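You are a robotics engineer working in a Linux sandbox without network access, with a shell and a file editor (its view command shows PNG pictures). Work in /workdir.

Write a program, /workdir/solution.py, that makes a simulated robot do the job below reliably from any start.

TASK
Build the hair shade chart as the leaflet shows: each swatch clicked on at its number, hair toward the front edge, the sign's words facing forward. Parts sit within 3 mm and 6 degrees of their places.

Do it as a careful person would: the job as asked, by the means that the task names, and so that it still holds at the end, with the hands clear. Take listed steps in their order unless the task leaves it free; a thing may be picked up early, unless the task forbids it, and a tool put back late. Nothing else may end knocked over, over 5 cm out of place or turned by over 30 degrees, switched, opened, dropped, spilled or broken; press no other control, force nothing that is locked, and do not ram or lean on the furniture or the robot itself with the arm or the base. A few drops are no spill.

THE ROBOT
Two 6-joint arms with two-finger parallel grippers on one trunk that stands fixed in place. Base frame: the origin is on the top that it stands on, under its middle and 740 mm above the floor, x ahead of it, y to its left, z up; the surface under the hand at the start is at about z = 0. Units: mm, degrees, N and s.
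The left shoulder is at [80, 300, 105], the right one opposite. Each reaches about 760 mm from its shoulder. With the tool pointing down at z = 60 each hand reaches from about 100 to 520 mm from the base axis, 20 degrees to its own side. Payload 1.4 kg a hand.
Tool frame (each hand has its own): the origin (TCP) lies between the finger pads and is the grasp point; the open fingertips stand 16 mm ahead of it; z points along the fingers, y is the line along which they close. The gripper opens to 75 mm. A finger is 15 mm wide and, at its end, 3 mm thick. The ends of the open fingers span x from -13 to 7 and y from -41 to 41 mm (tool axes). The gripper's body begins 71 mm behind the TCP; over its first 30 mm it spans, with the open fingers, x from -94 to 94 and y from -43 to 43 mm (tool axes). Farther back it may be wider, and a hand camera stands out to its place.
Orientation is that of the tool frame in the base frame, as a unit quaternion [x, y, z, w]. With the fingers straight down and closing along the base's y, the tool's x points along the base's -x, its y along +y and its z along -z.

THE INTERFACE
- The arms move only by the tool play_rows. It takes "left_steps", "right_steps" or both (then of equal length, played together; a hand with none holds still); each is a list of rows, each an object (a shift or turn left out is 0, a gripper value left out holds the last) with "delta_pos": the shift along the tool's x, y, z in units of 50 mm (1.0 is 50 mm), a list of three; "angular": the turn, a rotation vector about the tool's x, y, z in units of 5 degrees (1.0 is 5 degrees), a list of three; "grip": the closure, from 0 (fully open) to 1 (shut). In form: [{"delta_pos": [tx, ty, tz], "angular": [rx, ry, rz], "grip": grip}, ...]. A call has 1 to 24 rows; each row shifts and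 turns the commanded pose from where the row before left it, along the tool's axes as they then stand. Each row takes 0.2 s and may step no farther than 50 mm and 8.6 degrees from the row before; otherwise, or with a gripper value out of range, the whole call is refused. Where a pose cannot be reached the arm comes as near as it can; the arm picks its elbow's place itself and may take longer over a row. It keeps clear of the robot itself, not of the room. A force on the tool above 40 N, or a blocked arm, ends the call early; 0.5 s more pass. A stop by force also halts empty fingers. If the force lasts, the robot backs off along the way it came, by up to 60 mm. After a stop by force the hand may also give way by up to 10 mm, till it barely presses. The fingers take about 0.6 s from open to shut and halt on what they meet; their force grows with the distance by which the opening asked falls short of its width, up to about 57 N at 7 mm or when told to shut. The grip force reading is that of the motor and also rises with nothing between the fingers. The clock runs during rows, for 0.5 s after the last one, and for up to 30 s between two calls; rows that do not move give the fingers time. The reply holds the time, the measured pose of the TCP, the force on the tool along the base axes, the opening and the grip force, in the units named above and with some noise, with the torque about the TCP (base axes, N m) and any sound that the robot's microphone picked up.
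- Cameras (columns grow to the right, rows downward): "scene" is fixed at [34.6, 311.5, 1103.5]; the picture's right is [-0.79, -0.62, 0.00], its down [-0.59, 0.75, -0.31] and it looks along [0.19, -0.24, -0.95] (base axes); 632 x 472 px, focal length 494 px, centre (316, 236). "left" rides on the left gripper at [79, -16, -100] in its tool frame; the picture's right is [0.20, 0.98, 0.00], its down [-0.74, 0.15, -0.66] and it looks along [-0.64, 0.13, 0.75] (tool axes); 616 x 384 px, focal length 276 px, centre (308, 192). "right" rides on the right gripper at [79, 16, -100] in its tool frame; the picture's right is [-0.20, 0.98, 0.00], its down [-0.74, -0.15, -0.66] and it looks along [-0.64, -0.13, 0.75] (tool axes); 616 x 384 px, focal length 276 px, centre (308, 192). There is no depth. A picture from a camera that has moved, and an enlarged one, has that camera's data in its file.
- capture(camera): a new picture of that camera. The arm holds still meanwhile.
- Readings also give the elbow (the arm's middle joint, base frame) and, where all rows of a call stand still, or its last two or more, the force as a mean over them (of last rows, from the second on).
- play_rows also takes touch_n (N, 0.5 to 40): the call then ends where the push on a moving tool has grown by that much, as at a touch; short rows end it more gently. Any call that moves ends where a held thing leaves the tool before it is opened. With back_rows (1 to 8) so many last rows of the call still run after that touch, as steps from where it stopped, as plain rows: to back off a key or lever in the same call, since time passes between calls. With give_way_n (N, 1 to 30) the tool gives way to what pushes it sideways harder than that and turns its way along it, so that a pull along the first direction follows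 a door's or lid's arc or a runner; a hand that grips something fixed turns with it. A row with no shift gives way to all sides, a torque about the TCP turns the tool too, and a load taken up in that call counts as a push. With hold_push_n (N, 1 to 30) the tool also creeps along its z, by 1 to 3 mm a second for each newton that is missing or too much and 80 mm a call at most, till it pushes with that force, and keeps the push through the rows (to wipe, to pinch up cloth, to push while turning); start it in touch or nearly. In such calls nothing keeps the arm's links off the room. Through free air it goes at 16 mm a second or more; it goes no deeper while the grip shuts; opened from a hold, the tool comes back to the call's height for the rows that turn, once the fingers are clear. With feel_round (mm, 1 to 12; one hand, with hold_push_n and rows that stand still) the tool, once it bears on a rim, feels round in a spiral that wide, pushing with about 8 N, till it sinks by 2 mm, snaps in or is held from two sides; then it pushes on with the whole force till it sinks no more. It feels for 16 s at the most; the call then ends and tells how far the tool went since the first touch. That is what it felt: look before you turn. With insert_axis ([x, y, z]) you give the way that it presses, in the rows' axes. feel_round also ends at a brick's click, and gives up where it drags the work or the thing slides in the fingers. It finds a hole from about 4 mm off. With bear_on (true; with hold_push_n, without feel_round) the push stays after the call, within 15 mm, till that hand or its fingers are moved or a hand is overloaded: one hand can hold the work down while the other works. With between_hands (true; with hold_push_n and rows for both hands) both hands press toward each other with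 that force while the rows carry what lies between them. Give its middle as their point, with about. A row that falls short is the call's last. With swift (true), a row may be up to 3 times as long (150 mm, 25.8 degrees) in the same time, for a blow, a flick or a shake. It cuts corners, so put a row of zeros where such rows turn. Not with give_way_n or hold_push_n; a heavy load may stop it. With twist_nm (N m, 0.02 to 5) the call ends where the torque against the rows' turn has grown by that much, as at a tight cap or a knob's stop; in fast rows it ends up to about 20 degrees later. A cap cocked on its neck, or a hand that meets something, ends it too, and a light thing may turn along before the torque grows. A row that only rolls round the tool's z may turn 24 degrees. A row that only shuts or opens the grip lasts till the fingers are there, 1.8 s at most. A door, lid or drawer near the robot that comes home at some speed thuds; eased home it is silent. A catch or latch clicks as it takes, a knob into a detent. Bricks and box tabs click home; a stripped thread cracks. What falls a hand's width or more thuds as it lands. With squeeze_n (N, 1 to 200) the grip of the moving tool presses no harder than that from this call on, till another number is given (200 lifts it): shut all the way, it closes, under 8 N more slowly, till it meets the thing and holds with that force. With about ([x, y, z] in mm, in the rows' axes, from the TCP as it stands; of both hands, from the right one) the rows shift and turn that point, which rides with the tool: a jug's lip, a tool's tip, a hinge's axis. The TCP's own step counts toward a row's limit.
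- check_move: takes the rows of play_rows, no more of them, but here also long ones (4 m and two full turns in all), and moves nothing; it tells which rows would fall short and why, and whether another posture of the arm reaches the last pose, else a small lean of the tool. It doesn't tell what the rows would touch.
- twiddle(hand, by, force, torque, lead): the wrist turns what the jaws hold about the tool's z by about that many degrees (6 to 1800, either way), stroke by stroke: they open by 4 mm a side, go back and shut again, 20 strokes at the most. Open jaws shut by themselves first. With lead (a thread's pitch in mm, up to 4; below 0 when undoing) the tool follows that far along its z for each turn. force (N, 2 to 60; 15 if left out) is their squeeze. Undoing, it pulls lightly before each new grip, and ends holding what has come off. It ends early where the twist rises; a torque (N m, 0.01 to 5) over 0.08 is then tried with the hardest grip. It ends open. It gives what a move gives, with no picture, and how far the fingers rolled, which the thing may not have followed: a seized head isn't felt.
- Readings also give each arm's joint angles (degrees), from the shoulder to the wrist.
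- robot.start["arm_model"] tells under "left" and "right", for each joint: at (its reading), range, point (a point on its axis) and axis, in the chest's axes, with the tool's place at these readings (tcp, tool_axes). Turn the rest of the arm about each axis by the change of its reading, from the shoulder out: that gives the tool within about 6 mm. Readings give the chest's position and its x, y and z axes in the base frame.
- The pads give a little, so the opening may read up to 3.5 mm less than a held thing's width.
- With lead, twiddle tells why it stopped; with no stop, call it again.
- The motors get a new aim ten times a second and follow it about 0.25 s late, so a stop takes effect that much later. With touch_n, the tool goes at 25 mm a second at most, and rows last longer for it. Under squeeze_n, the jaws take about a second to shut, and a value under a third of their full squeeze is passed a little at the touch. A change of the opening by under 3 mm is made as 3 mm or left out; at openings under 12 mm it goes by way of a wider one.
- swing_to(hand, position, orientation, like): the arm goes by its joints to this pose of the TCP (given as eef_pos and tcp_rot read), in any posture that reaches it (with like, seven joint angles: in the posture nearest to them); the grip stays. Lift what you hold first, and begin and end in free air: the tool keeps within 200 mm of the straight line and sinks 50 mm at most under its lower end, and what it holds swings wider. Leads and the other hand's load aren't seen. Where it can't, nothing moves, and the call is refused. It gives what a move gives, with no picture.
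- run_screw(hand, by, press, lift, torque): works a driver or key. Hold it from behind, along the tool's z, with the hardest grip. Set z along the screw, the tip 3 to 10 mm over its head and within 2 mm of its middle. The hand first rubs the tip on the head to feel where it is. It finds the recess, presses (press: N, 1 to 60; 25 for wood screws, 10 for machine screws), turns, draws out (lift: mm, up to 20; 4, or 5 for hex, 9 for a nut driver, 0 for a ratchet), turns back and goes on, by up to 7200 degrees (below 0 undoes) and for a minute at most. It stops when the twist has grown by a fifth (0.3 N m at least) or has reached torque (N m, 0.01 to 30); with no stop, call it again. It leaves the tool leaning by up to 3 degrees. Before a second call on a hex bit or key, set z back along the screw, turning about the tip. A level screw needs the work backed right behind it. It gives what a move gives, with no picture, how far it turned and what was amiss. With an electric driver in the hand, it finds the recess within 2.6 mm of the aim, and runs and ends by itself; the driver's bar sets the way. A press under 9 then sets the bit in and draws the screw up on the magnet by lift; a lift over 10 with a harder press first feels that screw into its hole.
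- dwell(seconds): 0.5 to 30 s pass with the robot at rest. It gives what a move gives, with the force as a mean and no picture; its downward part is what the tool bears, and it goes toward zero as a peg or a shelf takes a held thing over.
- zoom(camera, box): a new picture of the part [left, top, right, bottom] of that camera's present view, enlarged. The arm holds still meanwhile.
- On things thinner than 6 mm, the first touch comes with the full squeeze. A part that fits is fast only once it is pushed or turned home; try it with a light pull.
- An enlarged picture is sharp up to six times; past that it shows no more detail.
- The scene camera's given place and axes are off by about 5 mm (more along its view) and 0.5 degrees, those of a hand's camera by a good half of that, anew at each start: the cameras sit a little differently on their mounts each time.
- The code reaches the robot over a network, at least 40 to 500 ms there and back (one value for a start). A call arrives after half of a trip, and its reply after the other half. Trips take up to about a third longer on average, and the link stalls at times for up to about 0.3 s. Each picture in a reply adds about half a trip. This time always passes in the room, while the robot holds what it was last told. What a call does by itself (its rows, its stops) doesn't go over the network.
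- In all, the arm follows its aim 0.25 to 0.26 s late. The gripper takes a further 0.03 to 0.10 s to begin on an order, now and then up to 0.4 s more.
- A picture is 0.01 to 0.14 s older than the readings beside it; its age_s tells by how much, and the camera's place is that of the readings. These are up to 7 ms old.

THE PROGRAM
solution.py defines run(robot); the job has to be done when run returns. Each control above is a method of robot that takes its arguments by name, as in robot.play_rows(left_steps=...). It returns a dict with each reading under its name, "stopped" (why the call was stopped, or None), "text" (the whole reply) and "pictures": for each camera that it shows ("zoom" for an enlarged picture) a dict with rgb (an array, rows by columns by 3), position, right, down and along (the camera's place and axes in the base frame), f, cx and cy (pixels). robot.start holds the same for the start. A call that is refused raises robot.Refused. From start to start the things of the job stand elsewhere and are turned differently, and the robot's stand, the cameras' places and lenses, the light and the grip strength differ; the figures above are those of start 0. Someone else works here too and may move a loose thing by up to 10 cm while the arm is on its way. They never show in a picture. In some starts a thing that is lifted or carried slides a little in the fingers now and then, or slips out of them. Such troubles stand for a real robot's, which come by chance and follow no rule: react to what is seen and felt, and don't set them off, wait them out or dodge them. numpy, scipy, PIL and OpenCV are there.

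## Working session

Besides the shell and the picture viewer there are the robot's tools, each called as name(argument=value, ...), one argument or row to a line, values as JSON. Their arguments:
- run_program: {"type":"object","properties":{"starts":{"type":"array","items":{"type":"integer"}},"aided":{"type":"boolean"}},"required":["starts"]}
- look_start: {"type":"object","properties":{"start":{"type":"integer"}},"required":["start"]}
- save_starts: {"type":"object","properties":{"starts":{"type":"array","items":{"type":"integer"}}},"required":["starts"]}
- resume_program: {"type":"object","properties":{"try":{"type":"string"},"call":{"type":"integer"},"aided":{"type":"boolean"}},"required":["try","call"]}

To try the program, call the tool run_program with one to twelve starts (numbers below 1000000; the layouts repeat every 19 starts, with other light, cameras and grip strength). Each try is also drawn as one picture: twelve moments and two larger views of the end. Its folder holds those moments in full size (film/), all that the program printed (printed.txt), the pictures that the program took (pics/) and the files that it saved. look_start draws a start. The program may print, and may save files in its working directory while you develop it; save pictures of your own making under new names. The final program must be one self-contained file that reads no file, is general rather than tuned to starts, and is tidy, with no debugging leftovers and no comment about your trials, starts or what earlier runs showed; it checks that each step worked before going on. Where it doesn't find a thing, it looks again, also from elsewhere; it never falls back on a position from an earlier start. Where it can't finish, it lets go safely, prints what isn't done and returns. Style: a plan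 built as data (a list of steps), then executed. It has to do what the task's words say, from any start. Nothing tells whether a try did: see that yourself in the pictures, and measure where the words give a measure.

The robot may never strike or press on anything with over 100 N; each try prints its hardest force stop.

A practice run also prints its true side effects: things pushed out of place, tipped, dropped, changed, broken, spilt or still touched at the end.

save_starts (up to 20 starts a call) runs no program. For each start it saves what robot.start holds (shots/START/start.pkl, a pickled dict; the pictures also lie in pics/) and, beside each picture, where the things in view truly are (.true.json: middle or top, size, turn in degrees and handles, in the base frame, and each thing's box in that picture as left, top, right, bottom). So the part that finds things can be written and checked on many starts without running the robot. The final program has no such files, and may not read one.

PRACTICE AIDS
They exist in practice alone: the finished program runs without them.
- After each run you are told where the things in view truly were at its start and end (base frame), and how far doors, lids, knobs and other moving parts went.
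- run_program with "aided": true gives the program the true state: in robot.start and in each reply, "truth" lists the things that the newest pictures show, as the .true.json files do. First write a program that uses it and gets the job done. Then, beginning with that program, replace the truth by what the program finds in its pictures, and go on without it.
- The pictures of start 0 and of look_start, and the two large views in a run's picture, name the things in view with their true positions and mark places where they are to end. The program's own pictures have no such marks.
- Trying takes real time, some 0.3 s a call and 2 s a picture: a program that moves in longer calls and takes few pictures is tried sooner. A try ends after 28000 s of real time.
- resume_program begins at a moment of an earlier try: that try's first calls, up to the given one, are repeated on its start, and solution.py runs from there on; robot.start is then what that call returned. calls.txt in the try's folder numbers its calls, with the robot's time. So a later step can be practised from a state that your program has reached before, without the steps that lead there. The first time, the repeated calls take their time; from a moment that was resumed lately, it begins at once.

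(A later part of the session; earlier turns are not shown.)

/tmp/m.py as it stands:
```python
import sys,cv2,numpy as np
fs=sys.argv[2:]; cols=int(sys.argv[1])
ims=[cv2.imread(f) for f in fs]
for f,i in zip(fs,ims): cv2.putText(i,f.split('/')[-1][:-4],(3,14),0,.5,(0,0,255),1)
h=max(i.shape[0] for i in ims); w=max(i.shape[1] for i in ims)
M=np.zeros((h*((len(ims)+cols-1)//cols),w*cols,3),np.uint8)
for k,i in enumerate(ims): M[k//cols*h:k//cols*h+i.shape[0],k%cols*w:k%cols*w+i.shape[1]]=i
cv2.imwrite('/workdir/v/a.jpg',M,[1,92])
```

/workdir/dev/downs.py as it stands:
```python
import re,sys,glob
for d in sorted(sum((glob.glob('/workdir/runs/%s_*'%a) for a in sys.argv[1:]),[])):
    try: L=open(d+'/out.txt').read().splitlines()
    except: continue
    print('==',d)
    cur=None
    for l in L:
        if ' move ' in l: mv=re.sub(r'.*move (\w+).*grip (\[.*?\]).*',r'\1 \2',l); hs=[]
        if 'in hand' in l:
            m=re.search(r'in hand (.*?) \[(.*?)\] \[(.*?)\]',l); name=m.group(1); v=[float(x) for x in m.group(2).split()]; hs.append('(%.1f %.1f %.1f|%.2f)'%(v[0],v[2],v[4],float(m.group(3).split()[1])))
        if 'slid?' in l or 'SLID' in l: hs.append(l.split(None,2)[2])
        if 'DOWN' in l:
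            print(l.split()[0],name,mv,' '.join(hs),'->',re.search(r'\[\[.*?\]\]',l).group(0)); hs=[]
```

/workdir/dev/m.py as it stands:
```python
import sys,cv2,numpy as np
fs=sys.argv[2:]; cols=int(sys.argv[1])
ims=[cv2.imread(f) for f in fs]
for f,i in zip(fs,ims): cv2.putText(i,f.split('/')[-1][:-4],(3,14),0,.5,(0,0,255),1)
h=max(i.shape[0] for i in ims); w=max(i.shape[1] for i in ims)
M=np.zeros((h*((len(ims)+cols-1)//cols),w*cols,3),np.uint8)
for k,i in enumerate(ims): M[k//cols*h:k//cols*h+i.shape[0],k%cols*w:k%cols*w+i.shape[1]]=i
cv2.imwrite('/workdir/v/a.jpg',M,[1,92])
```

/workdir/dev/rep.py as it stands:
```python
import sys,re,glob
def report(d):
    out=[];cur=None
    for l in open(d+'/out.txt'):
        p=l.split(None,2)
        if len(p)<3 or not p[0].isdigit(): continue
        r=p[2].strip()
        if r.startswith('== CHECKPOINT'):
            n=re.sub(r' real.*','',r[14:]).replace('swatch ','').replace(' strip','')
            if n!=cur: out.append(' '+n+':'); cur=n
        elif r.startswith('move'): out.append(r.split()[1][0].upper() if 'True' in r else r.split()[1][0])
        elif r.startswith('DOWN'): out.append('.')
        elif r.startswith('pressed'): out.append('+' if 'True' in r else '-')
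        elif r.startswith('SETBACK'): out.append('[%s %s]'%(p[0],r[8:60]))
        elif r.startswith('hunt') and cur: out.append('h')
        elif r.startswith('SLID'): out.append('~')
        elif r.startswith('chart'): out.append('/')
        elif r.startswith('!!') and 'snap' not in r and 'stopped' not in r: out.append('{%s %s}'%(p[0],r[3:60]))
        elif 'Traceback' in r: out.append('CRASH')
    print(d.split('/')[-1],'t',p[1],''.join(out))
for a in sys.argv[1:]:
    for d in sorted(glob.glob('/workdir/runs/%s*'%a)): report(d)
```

run_program(
  starts=[153,154,159,160,166,157],
)

```text
start 153: the program ran to its end; ended at 1224 s after 550 calls; force stops 0; side effects: none; picture: runs/032_start153/film.png
truly, at the start (base frame, mm): chart base middle [339.0, 110.0, 15.0], turned -87.0 degrees; sign post middle [536.0, -249.0, 9.0], turned -89.0 degrees; sign post middle [435.0, -304.0, 41.0], turned 99.0 degrees; chart sign middle [466.0, -200.0, 37.0], turned -93.0 degrees; fashion shade strip middle [335.0, 430.0, 16.0], turned -90.0 degrees; natural shade strip middle [227.0, 430.0, 16.0], turned -90.0 degrees; warm shade strip middle [485.0, 483.0, 17.0], turned -101.0 degrees; hair swatch middle [292.0, -241.0, 14.0], turned -93.0 degrees; hair swatch middle [381.0, -193.0, 14.0], turned -93.0 degrees; hair swatch middle [212.0, -130.0, 14.0], turned -93.0 degrees; hair swatch middle [301.0, -82.0, 14.0], turned -93.0 degrees; hair swatch middle [387.0, -87.0, 14.0], turned -93.0 degrees; hair swatch middle [206.0, -235.0, 14.0], turned -93.0 degrees; hair swatch middle [298.0, -135.0, 14.0], turned -93.0 degrees; hair swatch middle [295.0, -188.0, 14.0], turned -93.0 degrees; hair swatch middle [209.0, -183.0, 14.0], turned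 -93.0 degrees
truly, at the end (base frame, mm): chart base middle [339.0, 110.0, 15.0], turned -87.0 degrees; sign post middle [472.0, 18.0, 51.0], turned 93.0 degrees; sign post middle [461.0, 218.0, 51.0], turned -86.0 degrees; chart sign middle [467.0, 117.0, 63.0], turned -87.0 degrees; fashion shade strip middle [235.0, 104.0, 26.0], turned -87.0 degrees; natural shade strip middle [403.0, 114.0, 26.0], turned -87.0 degrees; warm shade strip middle [319.0, 108.0, 26.0], turned -87.0 degrees; hair swatch middle [391.0, 191.0, 29.0], turned -86.0 degrees; hair swatch middle [394.0, 140.0, 29.0], turned -86.0 degrees; hair swatch middle [397.0, 87.0, 29.0], turned -86.0 degrees; hair swatch middle [400.0, 36.0, 29.0], turned -87.0 degrees; hair swatch middle [307.0, 186.0, 29.0], turned -86.0 degrees; hair swatch middle [310.0, 134.0, 29.0], turned -86.0 degrees; hair swatch middle [313.0, 82.0, 29.0], turned -87.0 degrees; hair swatch middle [316.0, 30.0, 29.0], turned -87.0 degrees; hair swatch middle [223.0, 181.0, 29.0], turned -86.0 degrees
Setback: it is not where it seemed to be
The shade chart is built.

start 154: the program ran to its end; ended at 1283 s after 497 calls; force stops 0; side effects: none; picture: runs/032_start154/film.png
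truly, at the start (base frame, mm): chart base middle [330.0, 70.0, 15.0], turned -90.0 degrees; sign post middle [539.0, -335.0, 9.0], turned -57.0 degrees; sign post middle [330.0, -373.0, 41.0], turned 97.0 degrees; chart sign middle [470.0, -240.0, 37.0], turned -90.0 degrees; fashion shade strip middle [332.0, 336.0, 16.0], turned 95.0 degrees; natural shade strip middle [227.0, 380.0, 16.0], turned -90.0 degrees; warm shade strip middle [443.0, 380.0, 16.0], turned -90.0 degrees; hair swatch middle [299.0, -291.0, 14.0], turned -90.0 degrees; hair swatch middle [385.0, -238.0, 14.0], turned -90.0 degrees; hair swatch middle [213.0, -185.0, 14.0], turned -90.0 degrees; hair swatch middle [299.0, -132.0, 14.0], turned -90.0 degrees; hair swatch middle [385.0, -132.0, 14.0], turned -90.0 degrees; hair swatch middle [213.0, -291.0, 14.0], turned -90.0 degrees; hair swatch middle [299.0, -185.0, 14.0], turned -90.0 degrees; hair swatch middle [299.0, -238.0, 14.0], turned -90.0 degrees; hair swatch middle [213.0, -238.0, 14.0], turned -90.0 degrees
truly, at the end (base frame, mm): chart base middle [330.0, 70.0, 15.0], turned -90.0 degrees; sign post middle [458.0, -30.0, 51.0], turned 90.0 degrees; sign post middle [458.0, 170.0, 51.0], turned -91.0 degrees; chart sign middle [458.0, 69.0, 63.0], turned -90.0 degrees; fashion shade strip middle [226.0, 69.0, 26.0], turned -90.0 degrees; natural shade strip middle [394.0, 70.0, 26.0], turned -90.0 degrees; warm shade strip middle [310.0, 70.0, 26.0], turned -90.0 degrees; hair swatch middle [386.0, 147.0, 29.0], turned -89.0 degrees; hair swatch middle [386.0, 95.0, 29.0], turned -89.0 degrees; hair swatch middle [387.0, 44.0, 29.0], turned -90.0 degrees; hair swatch middle [387.0, -8.0, 29.0], turned -91.0 degrees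; hair swatch middle [303.0, 148.0, 29.0], turned -90.0 degrees; hair swatch middle [302.0, 96.0, 29.0], turned -89.0 degrees; hair swatch middle [302.0, 44.0, 29.0], turned -91.0 degrees; hair swatch middle [302.0, -8.0, 29.0], turned -91.0 degrees; hair swatch middle [219.0, 147.0, 29.0], turned -90.0 degrees
The shade chart is built.

start 159: the program ran to its end; ended at 1191 s after 535 calls; force stops 0; side effects: none; picture: runs/032_start159/film.png
truly, at the start (base frame, mm): chart base middle [348.0, 92.0, 15.0], turned -91.0 degrees; sign post middle [331.0, -414.0, 9.0], turned -77.0 degrees; sign post middle [314.0, -337.0, 41.0], turned 12.0 degrees; chart sign middle [470.0, -240.0, 37.0], turned -90.0 degrees; fashion shade strip middle [335.0, 380.0, 16.0], turned -90.0 degrees; natural shade strip middle [227.0, 380.0, 16.0], turned -90.0 degrees; warm shade strip middle [443.0, 380.0, 16.0], turned -90.0 degrees; hair swatch middle [299.0, -291.0, 14.0], turned -90.0 degrees; hair swatch middle [385.0, -238.0, 14.0], turned -90.0 degrees; hair swatch middle [213.0, -185.0, 14.0], turned -90.0 degrees; hair swatch middle [299.0, -132.0, 14.0], turned -90.0 degrees; hair swatch middle [379.0, -129.0, 14.0], turned -2.0 degrees; hair swatch middle [221.0, -302.0, 14.0], turned 12.0 degrees; hair swatch middle [299.0, -185.0, 14.0], turned -90.0 degrees; hair swatch middle [287.0, -230.0, 14.0], turned -104.0 degrees; hair swatch middle [213.0, -238.0, 14.0], turned -90.0 degrees
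truly, at the end (base frame, mm): chart base middle [348.0, 92.0, 15.0], turned -91.0 degrees; sign post middle [474.0, -11.0, 51.0], turned 89.0 degrees; sign post middle [478.0, 189.0, 51.0], turned -91.0 degrees; chart sign middle [476.0, 88.0, 63.0], turned -91.0 degrees; fashion shade strip middle [244.0, 93.0, 26.0], turned -91.0 degrees; natural shade strip middle [412.0, 90.0, 26.0], turned -91.0 degrees; warm shade strip middle [328.0, 92.0, 26.0], turned -91.0 degrees; hair swatch middle [407.0, 168.0, 29.0], turned -91.0 degrees; hair swatch middle [406.0, 116.0, 29.0], turned -91.0 degrees; hair swatch middle [405.0, 64.0, 29.0], turned -91.0 degrees; hair swatch middle [404.0, 12.0, 29.0], turned -92.0 degrees; hair swatch middle [323.0, 170.0, 29.0], turned -91.0 degrees; hair swatch middle [322.0, 118.0, 29.0], turned -92.0 degrees; hair swatch middle [321.0, 66.0, 29.0], turned -91.0 degrees; hair swatch middle [320.0, 14.0, 29.0], turned -91.0 degrees; hair swatch middle [238.0, 171.0, 29.0], turned -91.0 degrees
The shade chart is built.

start 160: the program ran to its end; ended at 1430 s after 615 calls; force stops 0; side effects: none; picture: runs/032_start160/film.png
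truly, at the start (base frame, mm): chart base middle [347.0, 56.0, 15.0], turned -93.0 degrees; sign post middle [466.0, -410.0, 9.0], turned -90.0 degrees; chart sign middle [470.0, -240.0, 37.0], turned -90.0 degrees; fashion shade strip middle [335.0, 380.0, 16.0], turned -90.0 degrees; natural shade strip middle [227.0, 380.0, 16.0], turned -90.0 degrees; warm shade strip middle [443.0, 380.0, 16.0], turned -90.0 degrees; hair swatch middle [299.0, -291.0, 14.0], turned -90.0 degrees; hair swatch middle [385.0, -238.0, 14.0], turned -90.0 degrees; hair swatch middle [213.0, -185.0, 14.0], turned -90.0 degrees; hair swatch middle [299.0, -132.0, 14.0], turned -90.0 degrees; hair swatch middle [385.0, -132.0, 14.0], turned -90.0 degrees; hair swatch middle [213.0, -291.0, 14.0], turned -90.0 degrees; hair swatch middle [299.0, -185.0, 14.0], turned -90.0 degrees; hair swatch middle [299.0, -238.0, 14.0], turned -90.0 degrees; hair swatch middle [213.0, -238.0, 14.0], turned -90.0 degrees; hair swatch middle [402.0, -294.0, 14.0], turned 53.0 degrees
truly, at the end (base frame, mm): chart base middle [347.0, 56.0, 15.0], turned -93.0 degrees; sign post middle [469.0, -52.0, 51.0], turned 86.0 degrees; sign post middle [481.0, 148.0, 51.0], turned -93.0 degrees; chart sign middle [475.0, 49.0, 63.0], turned -93.0 degrees; fashion shade strip middle [243.0, 63.0, 26.0], turned -93.0 degrees; natural shade strip middle [411.0, 53.0, 26.0], turned -93.0 degrees; warm shade strip middle [327.0, 57.0, 26.0], turned -94.0 degrees; hair swatch middle [409.0, 131.0, 29.0], turned -93.0 degrees; hair swatch middle [405.0, 79.0, 29.0], turned -94.0 degrees; hair swatch middle [402.0, 28.0, 29.0], turned -94.0 degrees; hair swatch middle [399.0, -25.0, 29.0], turned -92.0 degrees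; hair swatch middle [325.0, 136.0, 29.0], turned -94.0 degrees; hair swatch middle [322.0, 84.0, 29.0], turned -94.0 degrees; hair swatch middle [318.0, 32.0, 29.0], turned -93.0 degrees; hair swatch middle [315.0, -19.0, 29.0], turned -95.0 degrees; hair swatch middle [240.0, 141.0, 29.0], turned -93.0 degrees
Setback: it does not go in
The shade chart is built.

start 166: the program ran to its end; ended at 1310 s after 635 calls; force stops 0; side effects: none; picture: runs/032_start166/film.png
truly, at the start (base frame, mm): chart base middle [350.0, 13.0, 15.0], turned -92.0 degrees; sign post middle [216.0, -460.0, 35.0], turned 93.0 degrees; chart sign middle [470.0, -290.0, 37.0], turned -90.0 degrees; fashion shade strip middle [341.0, 362.0, 16.0], turned -90.0 degrees; natural shade strip middle [233.0, 363.0, 16.0], turned -90.0 degrees; warm shade strip middle [449.0, 362.0, 16.0], turned -90.0 degrees; hair swatch middle [299.0, -341.0, 14.0], turned -90.0 degrees; hair swatch middle [385.0, -288.0, 14.0], turned -90.0 degrees; hair swatch middle [213.0, -235.0, 14.0], turned -90.0 degrees; hair swatch middle [299.0, -182.0, 14.0], turned -90.0 degrees; hair swatch middle [385.0, -182.0, 14.0], turned -90.0 degrees; hair swatch middle [213.0, -341.0, 14.0], turned -90.0 degrees; hair swatch middle [310.0, -228.0, 14.0], turned 86.0 degrees; hair swatch middle [299.0, -288.0, 14.0], turned -90.0 degrees; hair swatch middle [213.0, -288.0, 14.0], turned -90.0 degrees; hair swatch middle [394.0, -352.0, 14.0], turned -75.0 degrees
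truly, at the end (base frame, mm): chart base middle [350.0, 13.0, 15.0], turned -92.0 degrees; sign post middle [481.0, 109.0, 51.0], turned -92.0 degrees; sign post middle [476.0, -91.0, 51.0], turned 88.0 degrees; chart sign middle [479.0, 9.0, 63.0], turned -92.0 degrees; fashion shade strip middle [246.0, 15.0, 26.0], turned -92.0 degrees; natural shade strip middle [414.0, 10.0, 26.0], turned -92.0 degrees; warm shade strip middle [330.0, 13.0, 26.0], turned -92.0 degrees; hair swatch middle [409.0, 89.0, 29.0], turned -92.0 degrees; hair swatch middle [408.0, 37.0, 29.0], turned -92.0 degrees; hair swatch middle [406.0, -16.0, 29.0], turned -91.0 degrees; hair swatch middle [404.0, -68.0, 29.0], turned -91.0 degrees; hair swatch middle [325.0, 92.0, 29.0], turned -92.0 degrees; hair swatch middle [324.0, 40.0, 29.0], turned -92.0 degrees; hair swatch middle [323.0, -12.0, 29.0], turned -92.0 degrees; hair swatch middle [321.0, -64.0, 29.0], turned -92.0 degrees; hair swatch middle [241.0, 94.0, 29.0], turned -92.0 degrees
Setback: it is not where it seemed to be
Setback: the hand is held up
Setback: it does not go in
The shade chart is built.

start 157: the program ran to its end; ended at 1364 s after 556 calls; force stops 0; side effects: none; picture: runs/032_start157/film.png
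truly, at the start (base frame, mm): chart base middle [341.0, 60.0, 15.0], turned -91.0 degrees; sign post middle [439.0, -156.0, 41.0], turned 57.0 degrees; sign post middle [437.0, -364.0, 41.0], turned 176.0 degrees; chart sign middle [470.0, -240.0, 37.0], turned -90.0 degrees; fashion shade strip middle [339.0, 383.0, 16.0], turned -91.0 degrees; natural shade strip middle [231.0, 386.0, 16.0], turned -91.0 degrees; warm shade strip middle [447.0, 461.0, 16.0], turned 95.0 degrees; hair swatch middle [299.0, -291.0, 14.0], turned -90.0 degrees; hair swatch middle [385.0, -238.0, 14.0], turned -90.0 degrees; hair swatch middle [213.0, -185.0, 14.0], turned -90.0 degrees; hair swatch middle [299.0, -132.0, 14.0], turned -90.0 degrees; hair swatch middle [385.0, -132.0, 14.0], turned -90.0 degrees; hair swatch middle [213.0, -291.0, 14.0], turned -90.0 degrees; hair swatch middle [299.0, -185.0, 14.0], turned -90.0 degrees; hair swatch middle [299.0, -238.0, 14.0], turned -90.0 degrees; hair swatch middle [213.0, -238.0, 14.0], turned -90.0 degrees
truly, at the end (base frame, mm): chart base middle [341.0, 60.0, 15.0], turned -91.0 degrees; sign post middle [471.0, 158.0, 51.0], turned -91.0 degrees; sign post middle [469.0, -42.0, 51.0], turned 89.0 degrees; chart sign middle [470.0, 58.0, 63.0], turned -91.0 degrees; fashion shade strip middle [237.0, 61.0, 26.0], turned -91.0 degrees; natural shade strip middle [406.0, 59.0, 26.0], turned -91.0 degrees; warm shade strip middle [321.0, 60.0, 26.0], turned -91.0 degrees; hair swatch middle [399.0, 137.0, 29.0], turned -90.0 degrees; hair swatch middle [399.0, 85.0, 29.0], turned -91.0 degrees; hair swatch middle [398.0, 33.0, 29.0], turned -91.0 degrees; hair swatch middle [398.0, -18.0, 29.0], turned -93.0 degrees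; hair swatch middle [315.0, 138.0, 29.0], turned -93.0 degrees; hair swatch middle [314.0, 86.0, 29.0], turned -92.0 degrees; hair swatch middle [314.0, 34.0, 29.0], turned -91.0 degrees; hair swatch middle [313.0, -18.0, 29.0], turned -91.0 degrees; hair swatch middle [231.0, 139.0, 29.0], turned -91.0 degrees
Setback: stopped in row 4 (right hand): the held thing left the tool; the commanded pose is now the measured one
Setback: stopped in row 16 (right hand): the held thing left the tool; the commanded pose is now the measured one
The shade chart is built.
```

```bash
cd /workdir && cp -r src keep/src_032 && python dev/rep.py 032 2>&1 | tail -80
```

```text
032_start153 t 1224  natural:LL[48 it is not where it seemed to be]/hL. warm:L. fashion:L./ 1.0:rL.+ 4.0:rL. 7.0:L.+ 10.0:L.+/ 5.6:L.+ 6.4:rL.+ 8.3:R.+ 9.5:R.+/ V2:L.+ B1:R.+ T3:R.+ S1:R.+/ left post:rL. right post:rhrR.lL.h/ sign:R../ end:
032_start154 t 1282  natural:L. warm:L. fashion:L./ 1.0:rL.+ 4.0:R.+ 7.0:R. 10.0:R.+/ 5.6:R.+ 6.4:rR.+ 8.3:R.+ 9.5:R.+/ V2:rR.+ B1:R.+ T3:L. S1:R.+/ left post:rL. right post:rrhR./ sign:R../ end:
032_start157 t 1364  natural:L. warm:L. fashion:L./ 1.0:rL.+ 4.0:R..+ 7.0:R.+ 10.0:R.+/ 5.6:rR.+ 6.4:rR..+ 8.3:R.+ 9.5:R.+/ V2:rR.+ B1:R.+ T3:L.+ S1:R./ left post:r[403 stopped in row 4 (right hand): the held thing left t]/hr[429 stopped in row 16 (right hand): the held thing left ]/hrrL. right post:R./ sign:R../ end:
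032_start159 t 1190  natural:L. warm:L. fashion:L./ 1.0:rrL.+ 4.0:rL.+ 7.0:R.+ 10.0:R.+/h 5.6:rL.+ 6.4:R....+ 8.3:R.+ 9.5:R.+/ V2:rL. B1:R.+ T3:L.+ S1:R.+/ left post:L. right post:rrrR./ sign:R../ end:
032_start160 t 1430  natural:L. warm:L. fashion:L./ 1.0:rL.+ 4.0:R..+ 7.0:R.+ 10.0:R.+/ 5.6:R..+ 6.4:rR.+ 8.3:R..+ 9.5:R.+/ V2:rR.+ B1:R~.+ T3:R.+ S1:R.+/ left post:rL........[487 it does not go in]/L. right post:rrR./ sign:R../ end:
032_start166 t 1310  natural:L[44 it is not where it seemed to be]/hL. warm:L. fashion:L./ 1.0:R...+ 4.0:R..+ 7.0:R.[188 the hand is held up]/L+ 10.0:R.+/ 5.6:R.+ 6.4:rR.+ 8.3:rR.+ 9.5:R.+/ V2:R........[397 it does not go in]/R..+ B1:R.+ T3:R.+ S1:R.+/ left post:rL. right post:rrrR./ sign:R../ end:
```

```bash
cd /workdir && awk '$1>=448 && $1<=530' runs/032_start160/out.txt | grep -v "confirm\|settle\|look" | cut -c1-200 | head -70
```

```text
449 1021   DOWN [[ 1.87 -2.73 11.58]] [ 0.5 -0.3 5.3]
451 1025   in hand left post [-1.38 -0.3 -0.22 0.35 -0.85 0.04] [0.51 0.69 0. ]
451 1025   aim [[-4.13 1.32 -3.22]]
452 1029   aim [[-4.3 1.19 -2.8 ]]
454 1032   aim [[-4.88 1.57 -0.4 ]]
455 1035   aim [[-4.2 1.59 -2.69]]
457 1043   DOWN [[ 0.74 -2.8 11.03]] [-2.4 0.4 5.6]
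459 1047   in hand left post [-1.26 -0.38 -0.3 0.38 -0.66 0.07] [0.51 0.68 0. ]
459 1047   aim [[-0.98 1.07 -3.08]]
460 1054   DOWN [[ 0.94 -3.27 11.25]] [-2.7 1.5 3.9]
462 1058   in hand left post [-1.15 -0.41 -0.3 0.35 -0.55 0.08] [0.51 0.68 0. ]
462 1058   aim [[-2.6 -0.37 -1.67]]
464 1062   aim [[-3.1 -0.93 -1.86]]
465 1065   aim [[-2.79 -0.74 -3.08]]
466 1067   aim [[-2.69 -0.49 -2.91]]
468 1076   DOWN [[ 1.26 -2. 11.01]] [-1.8 0.7 3.9]
470 1080   in hand left post [-1.11 -0.41 -0.25 0.32 -0.37 0.06] [0.51 0.68 0. ]
470 1080   aim [[-2.45 2.46 -2.54]]
471 1083   aim [[-2.58 1.89 -2.11]]
472 1086   aim [[-2.31 2.38 0.54]]
473 1088   aim [[-2.31 2.39 -0.98]]
476 1097   DOWN [[ 0.63 -3.43 10.65]] [-3.2 -0.3 5.6]
478 1101   in hand left post [-1.04 -0.39 -0.24 0.33 -0.18 0.04] [0.51 0.68 0. ]
478 1101   aim [[-5.58 1.17 -2.21]]
479 1105   aim [[-5.2 1.83 -2.73]]
480 1107   aim [[-4.95 2.16 -2.36]]
481 1110   aim [[-5.31 1.45 -2.9 ]]
484 1120   DOWN [[ 1.36 -2.24 10.79]] [-1.9 0.5 6.8]
486 1124   in hand left post [-1.07 -0.37 -0.29 0.31 -0.21 0.04] [0.52 0.66 0. ]
486 1124   aim [[ 0.45 0.53 -2.34]]
487 1130   DOWN [[ 0.71 -3.03 10.88]] [-0.1 0. 5.4]
487 1130 SETBACK it does not go in
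509 1161   chart [ 0.05 -0.01 0. 0. -0. -0.02] 0.7 3084 [ 0.05 -0.01 0. 0. -0. -0.02] 0.7
511 1178 == CHECKPOINT left post real 2280 cpu 140 rss 554
511 1178  move left 0.56 True  [474.01 150.12 16. ] -3 0 grip [ 0. -0.5 -0.87] [ 0. 0. 54.]
514 1184   lying left post [-0.49 0.33 0.51 0.26 0.13 0.38] [0.69 0.88 0.35]
516 1189   width 17.5
519 1196   in hand left post [-1.09 0.09 -0.13 -0.15 0.47 -0.03] [0.55 0.66 0.25]
521 1200   in hand left post [-1.24 0.15 -0.01 -0.17 0.38 -0.02] [0.56 0.66 0.25]
521 1200   aim [[-0.36 1.05 -2.74]]
522 1206   DOWN [[-0.45 -0.74 0.04]] [-1.7 -0.1 0. ]
525 1209   lying left post [ 0.14 -3.05 -1.49 -0.46 -0.29 -0.58] [0.81 0.86 0.35]
525 1209   RESULT left post [ 0.51 -3.31 -1.48 -0.44 -0.32 -0.58]
525 1209 == CHECKPOINT right post real 2332 cpu 142 rss 554
525 1209  move right 3.11 False  [ 367.5 -297.69 14.9 ] 150 90 grip [ 0. 0.97 -0.26] [ 0. 0. 54.]
529 1233   lying right post [ 1.48 1.3 -1.35 0.72 -7.52 -0.07] [0.94 0.68 0.23]
```

```bash
cd /workdir && awk '($1>=172 && $1<=189) || ($1>=362 && $1<=445)' runs/032_start166/out.txt | grep -v "confirm\|look" | cut -c1-200 | head -110
```

```text
172 363    !! {'heard': 'snap'}
172 363   pressed 24 True
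172 363 == CHECKPOINT swatch 7.0 real 679 cpu 74 rss 569
172 363  move right 0.56 True  [425.03 -19.95 20.2 ] -2 0 grip [ 0. 0. -1.] [-4. 0. 9.5]
174 366   lying swatch 7.0 [-0.05 -0.03 0.35 -0.22 -0.54 -1.05] [0.76 0.87 0.62]
175 370    settle [-0.51 0.42 -0.22 -0.17 -0.03 0.02] [ 0.06 -0.04 0.09 0.03 0.15 0.04] [ 0. -0.25 0.11 -0.02 0.03 -0.03]
176 371   width 18.5
179 376   in hand swatch 7.0 [-3.13 0.34 -0.45 -0.03 -0.34 0.14] [0.17 0.78 0.2 ]
180 380    settle [-0.71 1.03 -2.79 -0.19 -0.4 -0.13] [-0.08 0.07 0.59 -0.22 -0.09 0.04] [ 0.02 -0.26 0.14 -0.01 0.08 -0.02]
181 380   in hand swatch 7.0 [-2.79 0.26 -0.98 -0.03 -0.38 0.13] [0.14 0.73 0.26]
181 380   aim [[-1.78 2.02 3.01]]
182 383    settle [ 1.15 -0.93 0.61 0.3 0.27 -0.18] [-0.03 -0.11 0.01 -0.3 -0.08 0.15] [-0.01 -0.24 0.5 -0.09 0.04 -0. ]
182 383   aim [[-1.28 -0.98 -0.64]]
183 385    settle [-0.03 -0.02 0.75 0.08 -0.09 0.17] [-0.04 0.14 -0.42 0.29 -0.12 -0.2 ] [-0.02 -0.27 0.5 -0.21 0.02 0.05]
183 385   aim [[ 0.05 -0.07 -0.74]]
184 388   DOWN [[-1.14 0.16 0.33]] [ 0.4 -0.5 3.5]
187 392   lying swatch 7.0 [-0.18 0.04 1.33 -1.22 -3.81 -1.89] [0.16 0.82 0.57]
187 392   RESULT swatch 7.0 [ 0.38 -0.13 1.35 -1.1 -3.85 -1.89]
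188 395    settle [-13.04 8.8 -0.02 -2.46 -3. -0.2 ] [ 0.07 0.39 -0.2 3.68 0.21 0.25] [-0.03 -0.22 0.28 -0.09 -0.02 -0.02]
188 395 SETBACK the hand is held up
362 727   in hand swatch V2 [ 0.18 0.2 -0.14 -0.04 0.04 0.11] [0.21 0.88 0.38]
363 731    settle [-0. 0.44 -0.11 -0.31 -0.08 -0.07] [-0. 0.29 -0.45 0.48 0.09 0.03] [ 0.03 -0.02 0.02 -0.05 -0.05 0. ]
364 731   in hand swatch V2 [ 0.25 0.16 -0.34 -0.03 0.04 0.09] [0.21 0.79 0.39]
364 731   aim [[-0.61 1.97 0.17]]
365 734    settle [ 0.68 -0.22 0.6 0.35 -0. -0.01] [-0.13 -0.22 0.26 -0.34 -0.17 -0.08] [ 0.03 0.09 -0.23 0.22 -0.01 0.01]
365 734   aim [[-0.76 -0.32 -0.51]]
366 737   DOWN [[-0.33 1.08 3.35]] [-1.4 -0.9 1.7]
367 740    settle [-0.32 -0.35 0.99 0.12 0.13 -0.13] [ 0.06 -0.19 0.06 -0.05 0.05 0.21] [-0.02 0.02 -0.13 0.07 -0.07 -0.02]
368 740   in hand swatch V2 [ 0.23 0.15 0. -0.04 0.43 0.1 ] [0.21 0.83 0.43]
368 740   aim [[ 0.14 -1.16 -1.46]]
369 743    settle [-0.68 -0.2 -0.16 0.01 0.06 0.24] [ 0.12 -0.06 0.11 -0.09 0.04 -0.12] [ 0. -0.05 -0.11 0.05 -0.06 0.06]
369 743   aim [[ 0.66 -0.25 0.07]]
370 746   DOWN [[0.13 0.55 2.76]] [-0.8 0.3 3.9]
371 750    settle [-0.42 0.84 -1.38 -0.09 0.09 -0.22] [ 0.06 -0.34 0.87 -0.5 0.12 0.27] [ 0.04 -0.07 -0.07 0.02 -0.04 0.01]
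372 750   in hand swatch V2 [ 0.23 0.15 -0.18 -0.04 0.24 0.1 ] [0.2 0.82 0.41]
372 750   aim [[0.2 1.22 1.41]]
373 753    settle [-0.09 -0.76 1.82 0.21 -0. -0.3 ] [-0.02 -0.07 -0.29 0.17 -0.11 0.3 ] [ 0.06 -0.23 0.51 -0.27 -0. 0.12]
373 753   aim [[-0.17 -0.8 -1.82]]
374 756   DOWN [[0.44 0.76 2.87]] [-0.3 -0.3 3.1]
375 759    settle [-0.33 -0.09 -1.02 -0.12 -0.03 -0.08] [ 0.07 0.09 0.07 -0.04 0.03 0.14] [ 0.05 -0.26 0.39 -0.21 -0.04 0.25]
376 759   in hand swatch V2 [ 0.21 0.15 0.01 -0.04 0.4 0.09] [0.2 0.8 0.42]
376 759   aim [[ 0.5 -0.06 1.13]]
377 763   DOWN [[-1.17 0.11 5. ]] [-0.5 -1.3 0.8]
378 766    settle [-0.21 -1.02 1.36 0.16 -0.04 0.15] [ 0.03 0.16 -0.58 0.31 -0.12 -0.11] [ 0.08 -0.23 0.42 -0.23 -0.03 0.3 ]
379 766   in hand swatch V2 [ 0.24 0.16 -0.36 -0.03 0.02 0.09] [0.21 0.81 0.39]
379 766   aim [[ 0.07 -0.94 -1.37]]
380 769    settle [-0.86 1.31 -2.67 -0.26 -0.21 -0.22] [ 0.04 -0.19 0.96 -0.44 -0.06 0.21] [ 0.09 -0.17 0.06 -0.09 -0.07 0.26]
380 769   aim [[1.32 1.38 2.55]]
381 772    settle [-0.22 0.26 0.01 -0.05 0.12 0.04] [ 0.05 -0.13 0.18 -0.08 0.12 0.02] [ 0.1 -0.23 0.72 -0.34 -0.09 0.33]
381 772   aim [[ 0.18 0.27 -0.05]]
382 775   DOWN [[-0.31 1.82 3.33]] [-0.7 -0.1 3. ]
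383 778    settle [-0.85 0.23 -0.12 -0.05 -0.21 -0.08] [ 0.02 -0.02 0.1 0.07 -0.16 0.09] [ 0.12 -0.28 0.79 -0.36 -0.05 0.34]
384 778   in hand swatch V2 [ 0.25 0.14 0.07 -0.03 0.41 0.09] [0.21 0.82 0.43]
384 778   aim [[ 0.88 0.51 -0.04]]
385 781    settle [-0.36 -1.01 2.92 0.25 0.18 0.08] [ 0.07 -0.11 -0.53 0.32 0.02 0.02] [ 0.13 -0.29 0.82 -0.34 -0.1 0.37]
385 781   aim [[-0.11 -1.1 -2.96]]
386 784    settle [-0.42 -0.47 -0.04 0.13 0.06 0.19] [ 0.08 -0.09 0.14 -0.2 -0.02 -0.09] [ 0.15 -0.33 0.51 -0.19 -0.1 0.38]
386 784   aim [[ 0.38 -0.55 -0.01]]
387 787   DOWN [[-0.24 -0.93 6.33]] [-0.2 -0.3 5. ]
388 790    settle [ 0.71 -0.72 1.06 0.25 0.2 -0.15] [-0.04 -0.12 -0.07 -0.13 0.04 0.15] [ 0.18 -0.36 0.56 -0.26 -0.1 0.35]
389 790   in hand swatch V2 [ 0.24 0.16 0.07 -0.03 0.48 0.1 ] [0.21 0.81 0.43]
389 790   aim [[-1.3 -0.94 -1.34]]
390 793    settle [ 0.67 -0.15 0.12 0.12 0.36 0.06] [ 0.03 -0.23 0.29 -0.36 0.24 0. ] [ 0.17 -0.4 0.54 -0.31 -0.09 0.4 ]
390 793   aim [[-0.82 -0.17 -0.06]]
391 796    settle [ 0.74 0.72 -0.17 -0.32 0.25 -0.07] [ 0. 0.12 -0.21 0.24 0.38 0.06] [ 0.18 -0.48 0.65 -0.49 -0. 0.4 ]
391 796   aim [[-0.78 0.86 0.25]]
392 798    settle [ 0.17 -0.36 0.88 0.13 0.25 -0.06] [ 0.05 -0.19 0.07 -0.13 0.15 0.13] [ 0.18 -0.44 0.58 -0.4 0.19 0.42]
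392 798   aim [[-0.38 -0.38 -0.87]]
393 801   DOWN [[0.4 1.37 3.19]] [-1.3 1.4 2.6]
394 804    settle [-1.57 0.57 -0.45 -0.18 -0.37 -0.09] [ 0.06 0.01 0.14 0.19 -0.23 0.11] [ 0.19 -0.51 0.6 -0.45 0.24 0.47]
395 804   in hand swatch V2 [ 0.22 0.16 -0.35 -0.03 0.13 0.09] [0.2 0.81 0.39]
395 804   aim [[1.54 0.59 0.89]]
396 807    settle [-0.48 0.44 1. 0.11 -0.17 0.09] [-0.06 -0.17 0.1 0.07 -0.2 -0.15] [ 0.21 -0.5 0.65 -0.38 0.16 0.51]
396 807   aim [[ 0.41 0.38 -1.05]]
397 811   DOWN [[-0.91 2.2 4.56]] [ 0.7 -1.3 2.3]
397 811 SETBACK it does not go in
420 837   chart [ 0.1 0.06 0. -0. 0. -0.02] 0.69 2690 [ 0.1 0.06 0. -0. 0. -0.02] 0.69
422 850 == CHECKPOINT swatch V2 real 1613 cpu 122 rss 599
422 850  move right 1.48 True  [260.24 89.43 20.2 ] -2 0 grip [-0.13 0. -0.99] [-4. 0. 9.5]
425 854   lying swatch V2 [ 0.15 -0.28 0.08 -0.26 -0.35 -0.87] [0.81 0.91 0.65]
426 858    settle [ 0.43 -0.17 0.19 -0.05 0.21 0.02] [ 0.09 -0.13 0.01 -0.09 0.05 0.07] [0. 0. 0. 0. 0. 0.]
427 859   width 18.8
430 865   in hand swatch V2 [-1.38 -0.27 -1.16 0.07 -0.33 -0.13] [0.21 0.86 0.35]
431 868    settle [ 0.16 1.18 -1.43 -0.18 -0.31 -0.17] [-0.13 0.05 0.34 -0.05 -0.17 -0.01] [ 0.03 -0.04 0. -0.03 0.02 0.02]
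432 868   in hand swatch V2 [-1.35 -0.26 -0.7 0.05 0.48 -0.11] [0.21 0.83 0.4 ]
432 868   aim [[0.5 1.95 0.42]]
433 871    settle [-0.19 0.47 -0.47 -0.23 0.02 0.04] [ 0.05 0.1 -0.07 0.16 0.14 -0.02] [-0.02 -0.03 0.16 -0.05 -0.04 0.02]
433 871   aim [[0.26 0.53 0.44]]
434 874   DOWN [[-0.99 1.25 2.66]] [0.2 0.8 3.4]
435 878    settle [-0.17 -0.04 0.15 -0.01 0.02 0.05] [ 0.03 -0.01 -0.03 0.03 0.02 -0.02] [0. 0.01 0.14 0.01 0.01 0.01]
436 878   in hand swatch V2 [-1.34 -0.22 -0.55 0.03 0.62 -0.08] [0.21 0.83 0.41]
436 878   aim [[-0.65 0.15 -0.36]]
437 882   DOWN [[-1.06 0.36 1.96]] [-0.8 -1.2 1. ]
440 884   lying swatch V2 [-0.25 -0.53 0.81 -0.27 -2.61 -1.31] [0.69 0.91 0.57]
440 884   RESULT swatch V2 [ 0.16 -0.57 0.82 -0.19 -2.61 -1.31]
441 888    settle [ 0.32 -0. 0.54 0.23 0.07 -0.15] [-0.06 -0.29 0.38 -0.32 -0.05 0.11] [0.01 0. 0.13 0.02 0.01 0.01]
442 892    !! {'heard': 'snap'}
442 892   pressed 24 True
442 892 == CHECKPOINT swatch B1 real 1703 cpu 125 rss 599
442 892  move right 0.2 True  [258.55 37.45 20.2 ] -2 0 grip [ 0.26 0. -0.97] [-4. 0. 9.5]
444 896   lying swatch B1 [-0.43 0.13 0.61 0.2 -0.81 -0.48] [0.66 0.87 0.5 ]
445 900    settle [ 1.01 1.34 1.29 -0.22 0.11 0.12] [-0.08 -0.07 -0.27 0.16 0.14 -0.17] [-0.01 -0.12 0.31 -0.12 -0.01 0.04]
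```

```bash
cd /workdir && cat dev/cl.py; python dev/cl.py 32 166 right 186 188 189 190 191 | cut -c1-700; awk '($1>=187 && $1<=215)' runs/032_start166/out.txt | grep -v "confirm" | cut -c1-200; python dev/downs.py 032 031 029 2>&1 | tail -20 | cut -c1-400
```

```text
exec(open('/workdir/dev/lib.py').read())
d=rundir(int(sys.argv[1]),int(sys.argv[2])); h=sys.argv[3]
L=calls(d); C={n:e for n,_,_,e in L}; A={n:(nm,a) for n,nm,a,e in L}
o='left' if h=='right' else 'right'
for n in map(int,sys.argv[4:]):
    print('==',n,A[n][0],[(k,len(v)) for k,v in A[n][1].items()]); print(' | '.join(l for l in C[n]['text'].split('\n') if not l.startswith((o,'chest'))))
== 186 play_rows [('right_steps', 5)]
t: 391.5 | right_eef_pos: [431.4, -0.1, 73.5] | right_tcp_rot: [0.022, 0.998, 0.044, 0.047] | right_wrist_force: [-3.9, -2.5, -1.8] | right_wrist_torque: [0.06, -0.06, 0.02] | right_gripper_width: 34.2 | right_gripper_force: 0.0 | right_joint angles: [35.4, 54.1, 0.0, 36.8, 81.7, 89.2, 37.9] | right_elbow: [251.0, -164.8, 260.1] | right joints allow a turn about the tool's z of: [80.0, -30.0]
== 188 play_rows [('right_steps', 12)]
t: 395.1 | right_eef_pos: [450.4, 4.3, 64.1] | right_tcp_rot: [0.024, 0.996, 0.052, 0.064] | right_wrist_force: [-1.9, -2.0, -0.7] | right_wrist_torque: [0.08, -0.05, 0.01] | right_gripper_width: 0.0 | right_gripper_force: 43.7 | right_joint angles: [34.7, 58.6, 0.0, 30.4, 81.5, 89.5, 37.5] | right_elbow: [262.0, -160.1, 243.2] | right joints allow a turn about the tool's z of: [80.0, -10.0]
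== 189 swing_to [('hand', 4), ('position', 3), ('orientation', 4), ('like', 7)]
t: 395.9 | right_eef_pos: [450.5, 4.4, 64.2] | right_tcp_rot: [0.024, 0.996, 0.052, 0.064] | right_wrist_force: [-1.1, -0.5, -0.5] | right_wrist_torque: [0.1, -0.12, -0.05] | right_gripper_width: 0.0 | right_gripper_force: 43.3 | right_joint angles: [34.7, 58.6, 0.0, 30.4, 81.5, 89.5, 37.5] | right_elbow: [262.0, -160.1, 241.8]
== 190 swing_to [('hand', 5), ('position', 3), ('orientation', 4), ('like', 7)]
t: 396.8 | right_eef_pos: [451.9, 5.9, 64.0] | right_tcp_rot: [0.025, 0.996, 0.054, 0.067] | right_wrist_force: [-2.8, -1.6, -1.2] | right_wrist_torque: [0.02, -0.04, 0.05] | right_gripper_width: 0.0 | right_gripper_force: 43.6 | right_joint angles: [34.7, 58.7, 0.0, 30.3, 81.1, 89.5, 37.6] | right_elbow: [262.0, -160.1, 241.8]
== 191 play_rows [('right_steps', 3)]
t: 398.0 | right_eef_pos: [451.7, 6.1, 64.2] | right_tcp_rot: [0.024, 0.996, 0.055, 0.068] | right_wrist_force: [0.6, 1.2, 0.2] | right_mean force: [-0.05, -0.01, -0.12] | right_wrist_torque: [-0.01, 0.0, 0.0] | right_gripper_width: 12.9 | right_gripper_force: 0.1 | right_joint angles: [34.7, 58.5, 0.0, 30.7, 80.9, 89.5, 37.6] | right_elbow: [261.1, -159.9, 243.0] | right joints allow a turn about the tool's z of: [80.0, -20.0]
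187 392   look right True [-2.21 -1.02 -0.02 0.25 0.25 0.1 ] sigma [1.25 1.26 1.18 0.32 0.33 0.32] 0.75 827
187 392   lying swatch 7.0 [-0.18 0.04 1.33 -1.22 -3.81 -1.89] [0.16 0.82 0.57]
187 392   RESULT swatch 7.0 [ 0.38 -0.13 1.35 -1.1 -3.85 -1.89]
188 395    settle [-13.04 8.8 -0.02 -2.46 -3. -0.2 ] [ 0.07 0.39 -0.2 3.68 0.21 0.25] [-0.03 -0.22 0.28 -0.09 -0.02 -0.02]
188 395 SETBACK the hand is held up
208 415   chart [-0.09 -0.02 0. 0. -0. -0.03] 0.64 2254 [-0.09 -0.02 0. 0. -0. -0.03] 0.64
210 429 == CHECKPOINT swatch 7.0 real 810 cpu 82 rss 569
210 429  move left 0.28 True  [424.93 -20.01 20.2 ] -2 0 grip [ 0.26 0. -0.97] [-4. 0. 9.5]
213 433   look left False [ 0.7 -1.13 0.91 -0.58 -0.27 0.07] sigma [2.42 2.45 1.97 0.51 0.52 0.5 ] 0.62 1329
213 433   lying swatch 7.0 [-0.83 0.02 0.36 -1.45 1.13 0.33] [0.51 0.84 0.4 ]
214 437    settle [-0.62 -0.14 0.89 -0.11 -0.32 0.04] [-0.06 0.05 -0.26 0.39 -0.3 0.02] [0. 0. 0. 0. 0. 0.]
215 441    !! {'heard': 'snap'}
215 441   pressed 24 True
215 441 == CHECKPOINT swatch 10.0 real 834 cpu 83 rss 569
215 441  move right 0.14 True  [423.3 -71.98 20.2 ] -2 0 grip [ 0.13 0. -0.99] [-4. 0. 9.5]
288 swatch 6.4 right [ 0.13 0. -0.99] (0.3 -0.0 -0.6|0.83) (0.4 -0.1 -0.5|0.83) -> [[-0.98 1.46 -0.01]]
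316 swatch 8.3 right [ 0.13 0. -0.99] (0.6 0.1 0.7|0.81) (1.3 0.4 -0.7|0.81) -> [[-0.07 0.71 0.34]]
332 swatch 9.5 right [ 0.13 0. -0.99] (1.2 0.5 1.1|0.78) (2.1 0.7 -0.4|0.83) -> [[0.18 1.03 0.24]]
366 swatch V2 right [-0.13 0. -0.99] (0.2 -0.1 0.0|0.88) (0.2 -0.3 0.0|0.79) -> [[-0.33 1.08 3.35]]
370 swatch V2 right [-0.13 0. -0.99] (0.2 0.0 0.4|0.83) -> [[0.13 0.55 2.76]]
374 swatch V2 right [-0.13 0. -0.99] (0.2 -0.2 0.2|0.82) -> [[0.44 0.76 2.87]]
377 swatch V2 right [-0.13 0. -0.99] (0.2 0.0 0.4|0.80) -> [[-1.17 0.11 5. ]]
382 swatch V2 right [-0.13 0. -0.99] (0.2 -0.4 0.0|0.81) -> [[-0.31 1.82 3.33]]
387 swatch V2 right [-0.13 0. -0.99] (0.2 0.1 0.4|0.82) -> [[-0.24 -0.93 6.33]]
393 swatch V2 right [-0.13 0. -0.99] (0.2 0.1 0.5|0.81) -> [[0.4 1.37 3.19]]
397 swatch V2 right [-0.13 0. -0.99] (0.2 -0.3 0.1|0.81) -> [[-0.91 2.2 4.56]]
434 swatch V2 right [-0.13 0. -0.99] (-1.4 -1.2 -0.3|0.86) (-1.4 -0.7 0.5|0.83) -> [[-0.99 1.25 2.66]]
437 swatch V2 right [-0.13 0. -0.99] (-1.3 -0.6 0.6|0.83) -> [[-1.06 0.36 1.96]]
456 swatch B1 right [ 0.26 0. -0.97] (0.6 0.3 -0.6|0.85) (-0.1 -0.2 0.1|0.86) -> [[0.33 1.07 1.02]]
472 swatch T3 right [ 0.13 0. -0.99] (1.1 0.7 -0.9|0.81) (1.6 0.2 -0.8|0.86) -> [[-0.19 0.41 -0.5 ]]
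489 swatch S1 right [ 0.13 0. -0.99] (1.4 0.2 -0.6|0.86) (1.5 0.1 -0.6|0.83) -> [[0.68 0.41 0.42]]
536 left post left [ 0.38 0. -0.92] (-0.5 0.2 -0.1|0.67) (-0.6 0.3 -0.5|0.66) -> [[ 1.34 0.2 -0.51]]
576 right post right [-0.13 0. -0.99] (-0.4 0.3 -0.3|0.65) (-0.3 0.3 -0.3|0.58) slid? right post [-2.68 -0.61 2.38 0.34 1.79 0.13] [0.43 0.63 0. ] -> [[ 1.38 0.79 -0.72]]
612 sign right [ 0. 0.5 -0.87] (0.9 -0.1 0.2|0.74) (0.6 0.1 0.1|0.61) slid? sign [ 1.14 -0.14 0.43 0.02 0.86 0.04] [0.36 0.61 0. ] -> [[ 1.26 1.12 32.51] [ 1.21 1.12 32.63]]
614 sign right [ 0. 0.5 -0.87]  -> [[ 0.52 3.96 -0.47] [-0.41 3.96 2.39]]
```

```bash
cd /workdir && awk '$1>=428 && $1<=460' runs/032_start160/out.txt | grep -v "confirm" | cut -c1-200 | head -70; ls runs/032_start160/s04[3-9]* runs/032_start160/s052*; python dev/m.py 3 runs/032_start160/s04{4,5}*held.jpg runs/032_start160/s0521_held.jpg
```

```text
428 971    settle [-3.18 -1.79 -7.24 -0.35 -0.5 -0.26] [ 0.03 1.01 0.12 -0.64 0.41 -0.38] [-0.01 -0.04 -0.04 0.05 -0.04 -0. ]
428 971   aim [[-2.33 -0.93 7.8 ]]
431 977    settle [-2.81 -1.91 -7.39 -0.37 -0.44 0.08] [ 0.04 1.12 -0.05 -0.59 0.35 -0.03] [-0.01 -0.04 -0.04 0.05 -0.04 -0. ]
431 977   aim [[-2.35 -0.46 7.8 ]]
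434 983    settle [-2.39 -1.16 -7.24 -0.5 -0.34 -0.22] [ 0.07 1.01 0.07 -0.49 0.22 -0.34] [-0.01 -0.04 -0.04 0.05 -0.04 -0. ]
434 983   aim [[-1.46 -0.06 7.58]]
437 989    settle [-2.36 -2.04 -7.58 -0.32 -0.34 -0.17] [ 0.07 1.06 0.06 -0.72 0.26 -0.23] [-0.01 -0.04 -0.04 0.05 -0.04 -0. ]
438 994   DOWN [[ 1.72 -3.12 23.04]] [ 0. 0.4 11.8]
439 998    settle [-2.48 -2.04 -7.33 -0.24 -0.26 -0.18] [ 0.02 0.94 0.21 -0.84 0.2 -0.25] [-0.01 -0.04 -0.04 0.05 -0.04 -0. ]
440 998   look left True [-0.67 -0.23 0.88 0.23 0.12 0.24] sigma [1.09 1.09 1.13 0.29 0.29 0.28] 0.69 1587
440 998   in hand left post [-1.46 0.08 -0.11 0.02 -1.17 0.03] [0.51 0.79 0. ]
440 998   aim [[-2.21 0.09 7.89]]
443 1005    settle [-1.98 -1.6 -7.73 -0.54 -0.22 -0.09] [ 0.06 1.19 -0.14 -0.46 0.09 -0.21] [-0.01 -0.04 -0.04 0.05 -0.04 -0. ]
443 1005   aim [[-1.83 0.62 7.84]]
446 1010    settle [ 1.95 -2.78 0.57 0.47 0.16 -0.48] [ 0.13 0.13 -0.46 -0.23 -0.01 -0.18] [-0.01 -0.04 -0.04 0.05 -0.04 -0. ]
446 1010   aim [[-3.13 1.99 -1.57]]
447 1013    settle [ 1.61 -2.86 0.79 0.57 0.25 -0.41] [ 0.04 0.02 -0.3 -0.38 -0.08 -0.16] [ 0.03 0. -0.3 -0.03 -0.05 -0.07]
447 1013   aim [[-3.3 1.69 -1.7 ]]
448 1016    settle [ 1.56 -2.67 0.94 0.57 0.25 -0.41] [ 0.04 -0.04 -0.24 -0.39 -0.09 -0.17] [ 0.05 0.01 -0.43 -0.22 -0.08 -0.13]
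449 1021   DOWN [[ 1.87 -2.73 11.58]] [ 0.5 -0.3 5.3]
450 1025    settle [ 1.81 -2.38 1.87 0.49 0.33 -0.39] [ 0. -0.07 -0.4 -0.12 -0.19 -0.21] [ 0.06 -0.01 -0.51 -0.42 -0.11 -0.19]
451 1025   look left True [ 0.2 0.57 0.02 0.01 -0.01 -0.01] sigma [1.05 1.05 1.08 0.28 0.28 0.27] 0.69 1523
451 1025   in hand left post [-1.38 -0.3 -0.22 0.35 -0.85 0.04] [0.51 0.69 0. ]
451 1025   aim [[-4.13 1.32 -3.22]]
452 1029    settle [ 1.5 -3.64 1.88 0.87 0.18 -0.3 ] [ 0.01 -0.13 -0.3 -0.53 0.04 0. ] [ 0.06 -0.03 -0.72 -0.46 -0.17 -0.26]
452 1029   aim [[-4.3 1.19 -2.8 ]]
453 1031    settle [ 0.48 -3.28 -1.45 0.79 0.27 -0.28] [-0.01 -0.06 0.39 -1.22 -0.06 -0.01] [ 0.07 -0.07 -0.84 -0.77 -0.16 -0.26]
454 1032   aim [[-4.88 1.57 -0.4 ]]
455 1035    settle [ 1.84 -3.56 1.65 0.84 0.19 -0.46] [ 0.06 -0.13 -0.27 -0.54 0.04 -0.11] [0. 0. 0. 0. 0. 0.]
455 1035   aim [[-4.2 1.59 -2.69]]
456 1038    settle [ 1.5 -3.58 1.02 0.84 0.19 -0.46] [ 0.04 -0.11 -0.14 -0.68 0.03 -0.13] [ 0.02 -0.04 -0.11 -0.32 0.01 -0.04]
457 1043   DOWN [[ 0.74 -2.8 11.03]] [-2.4 0.4 5.6]
458 1047    settle [ 1.92 -0.9 2.51 0.49 0.28 -0.23] [ 0.05 -0.42 0.02 -0.19 -0.15 -0.01] [ 0.04 -0.08 -0.16 -0.75 0.02 -0.08]
459 1047   look left True [ 0.68 0.35 -0.07 0.11 -0. 0.03] sigma [1.03 1.03 1.05 0.27 0.27 0.26] 0.69 1504
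459 1047   in hand left post [-1.26 -0.38 -0.3 0.38 -0.66 0.07] [0.51 0.68 0. ]
459 1047   aim [[-0.98 1.07 -3.08]]
460 1054   DOWN [[ 0.94 -3.27 11.25]] [-2.7 1.5 3.9]
runs/032_start160/s0440_held.jpg
runs/032_start160/s0451_held.jpg
runs/032_start160/s0459_held.jpg
runs/032_start160/s0462_held.jpg
runs/032_start160/s0470_held.jpg
runs/032_start160/s0478_held.jpg
runs/032_start160/s0486_held.jpg
runs/032_start160/s0521_held.jpg
runs/032_start160/s0525_lying.jpg
runs/032_start160/s0529_lying.jpg
```

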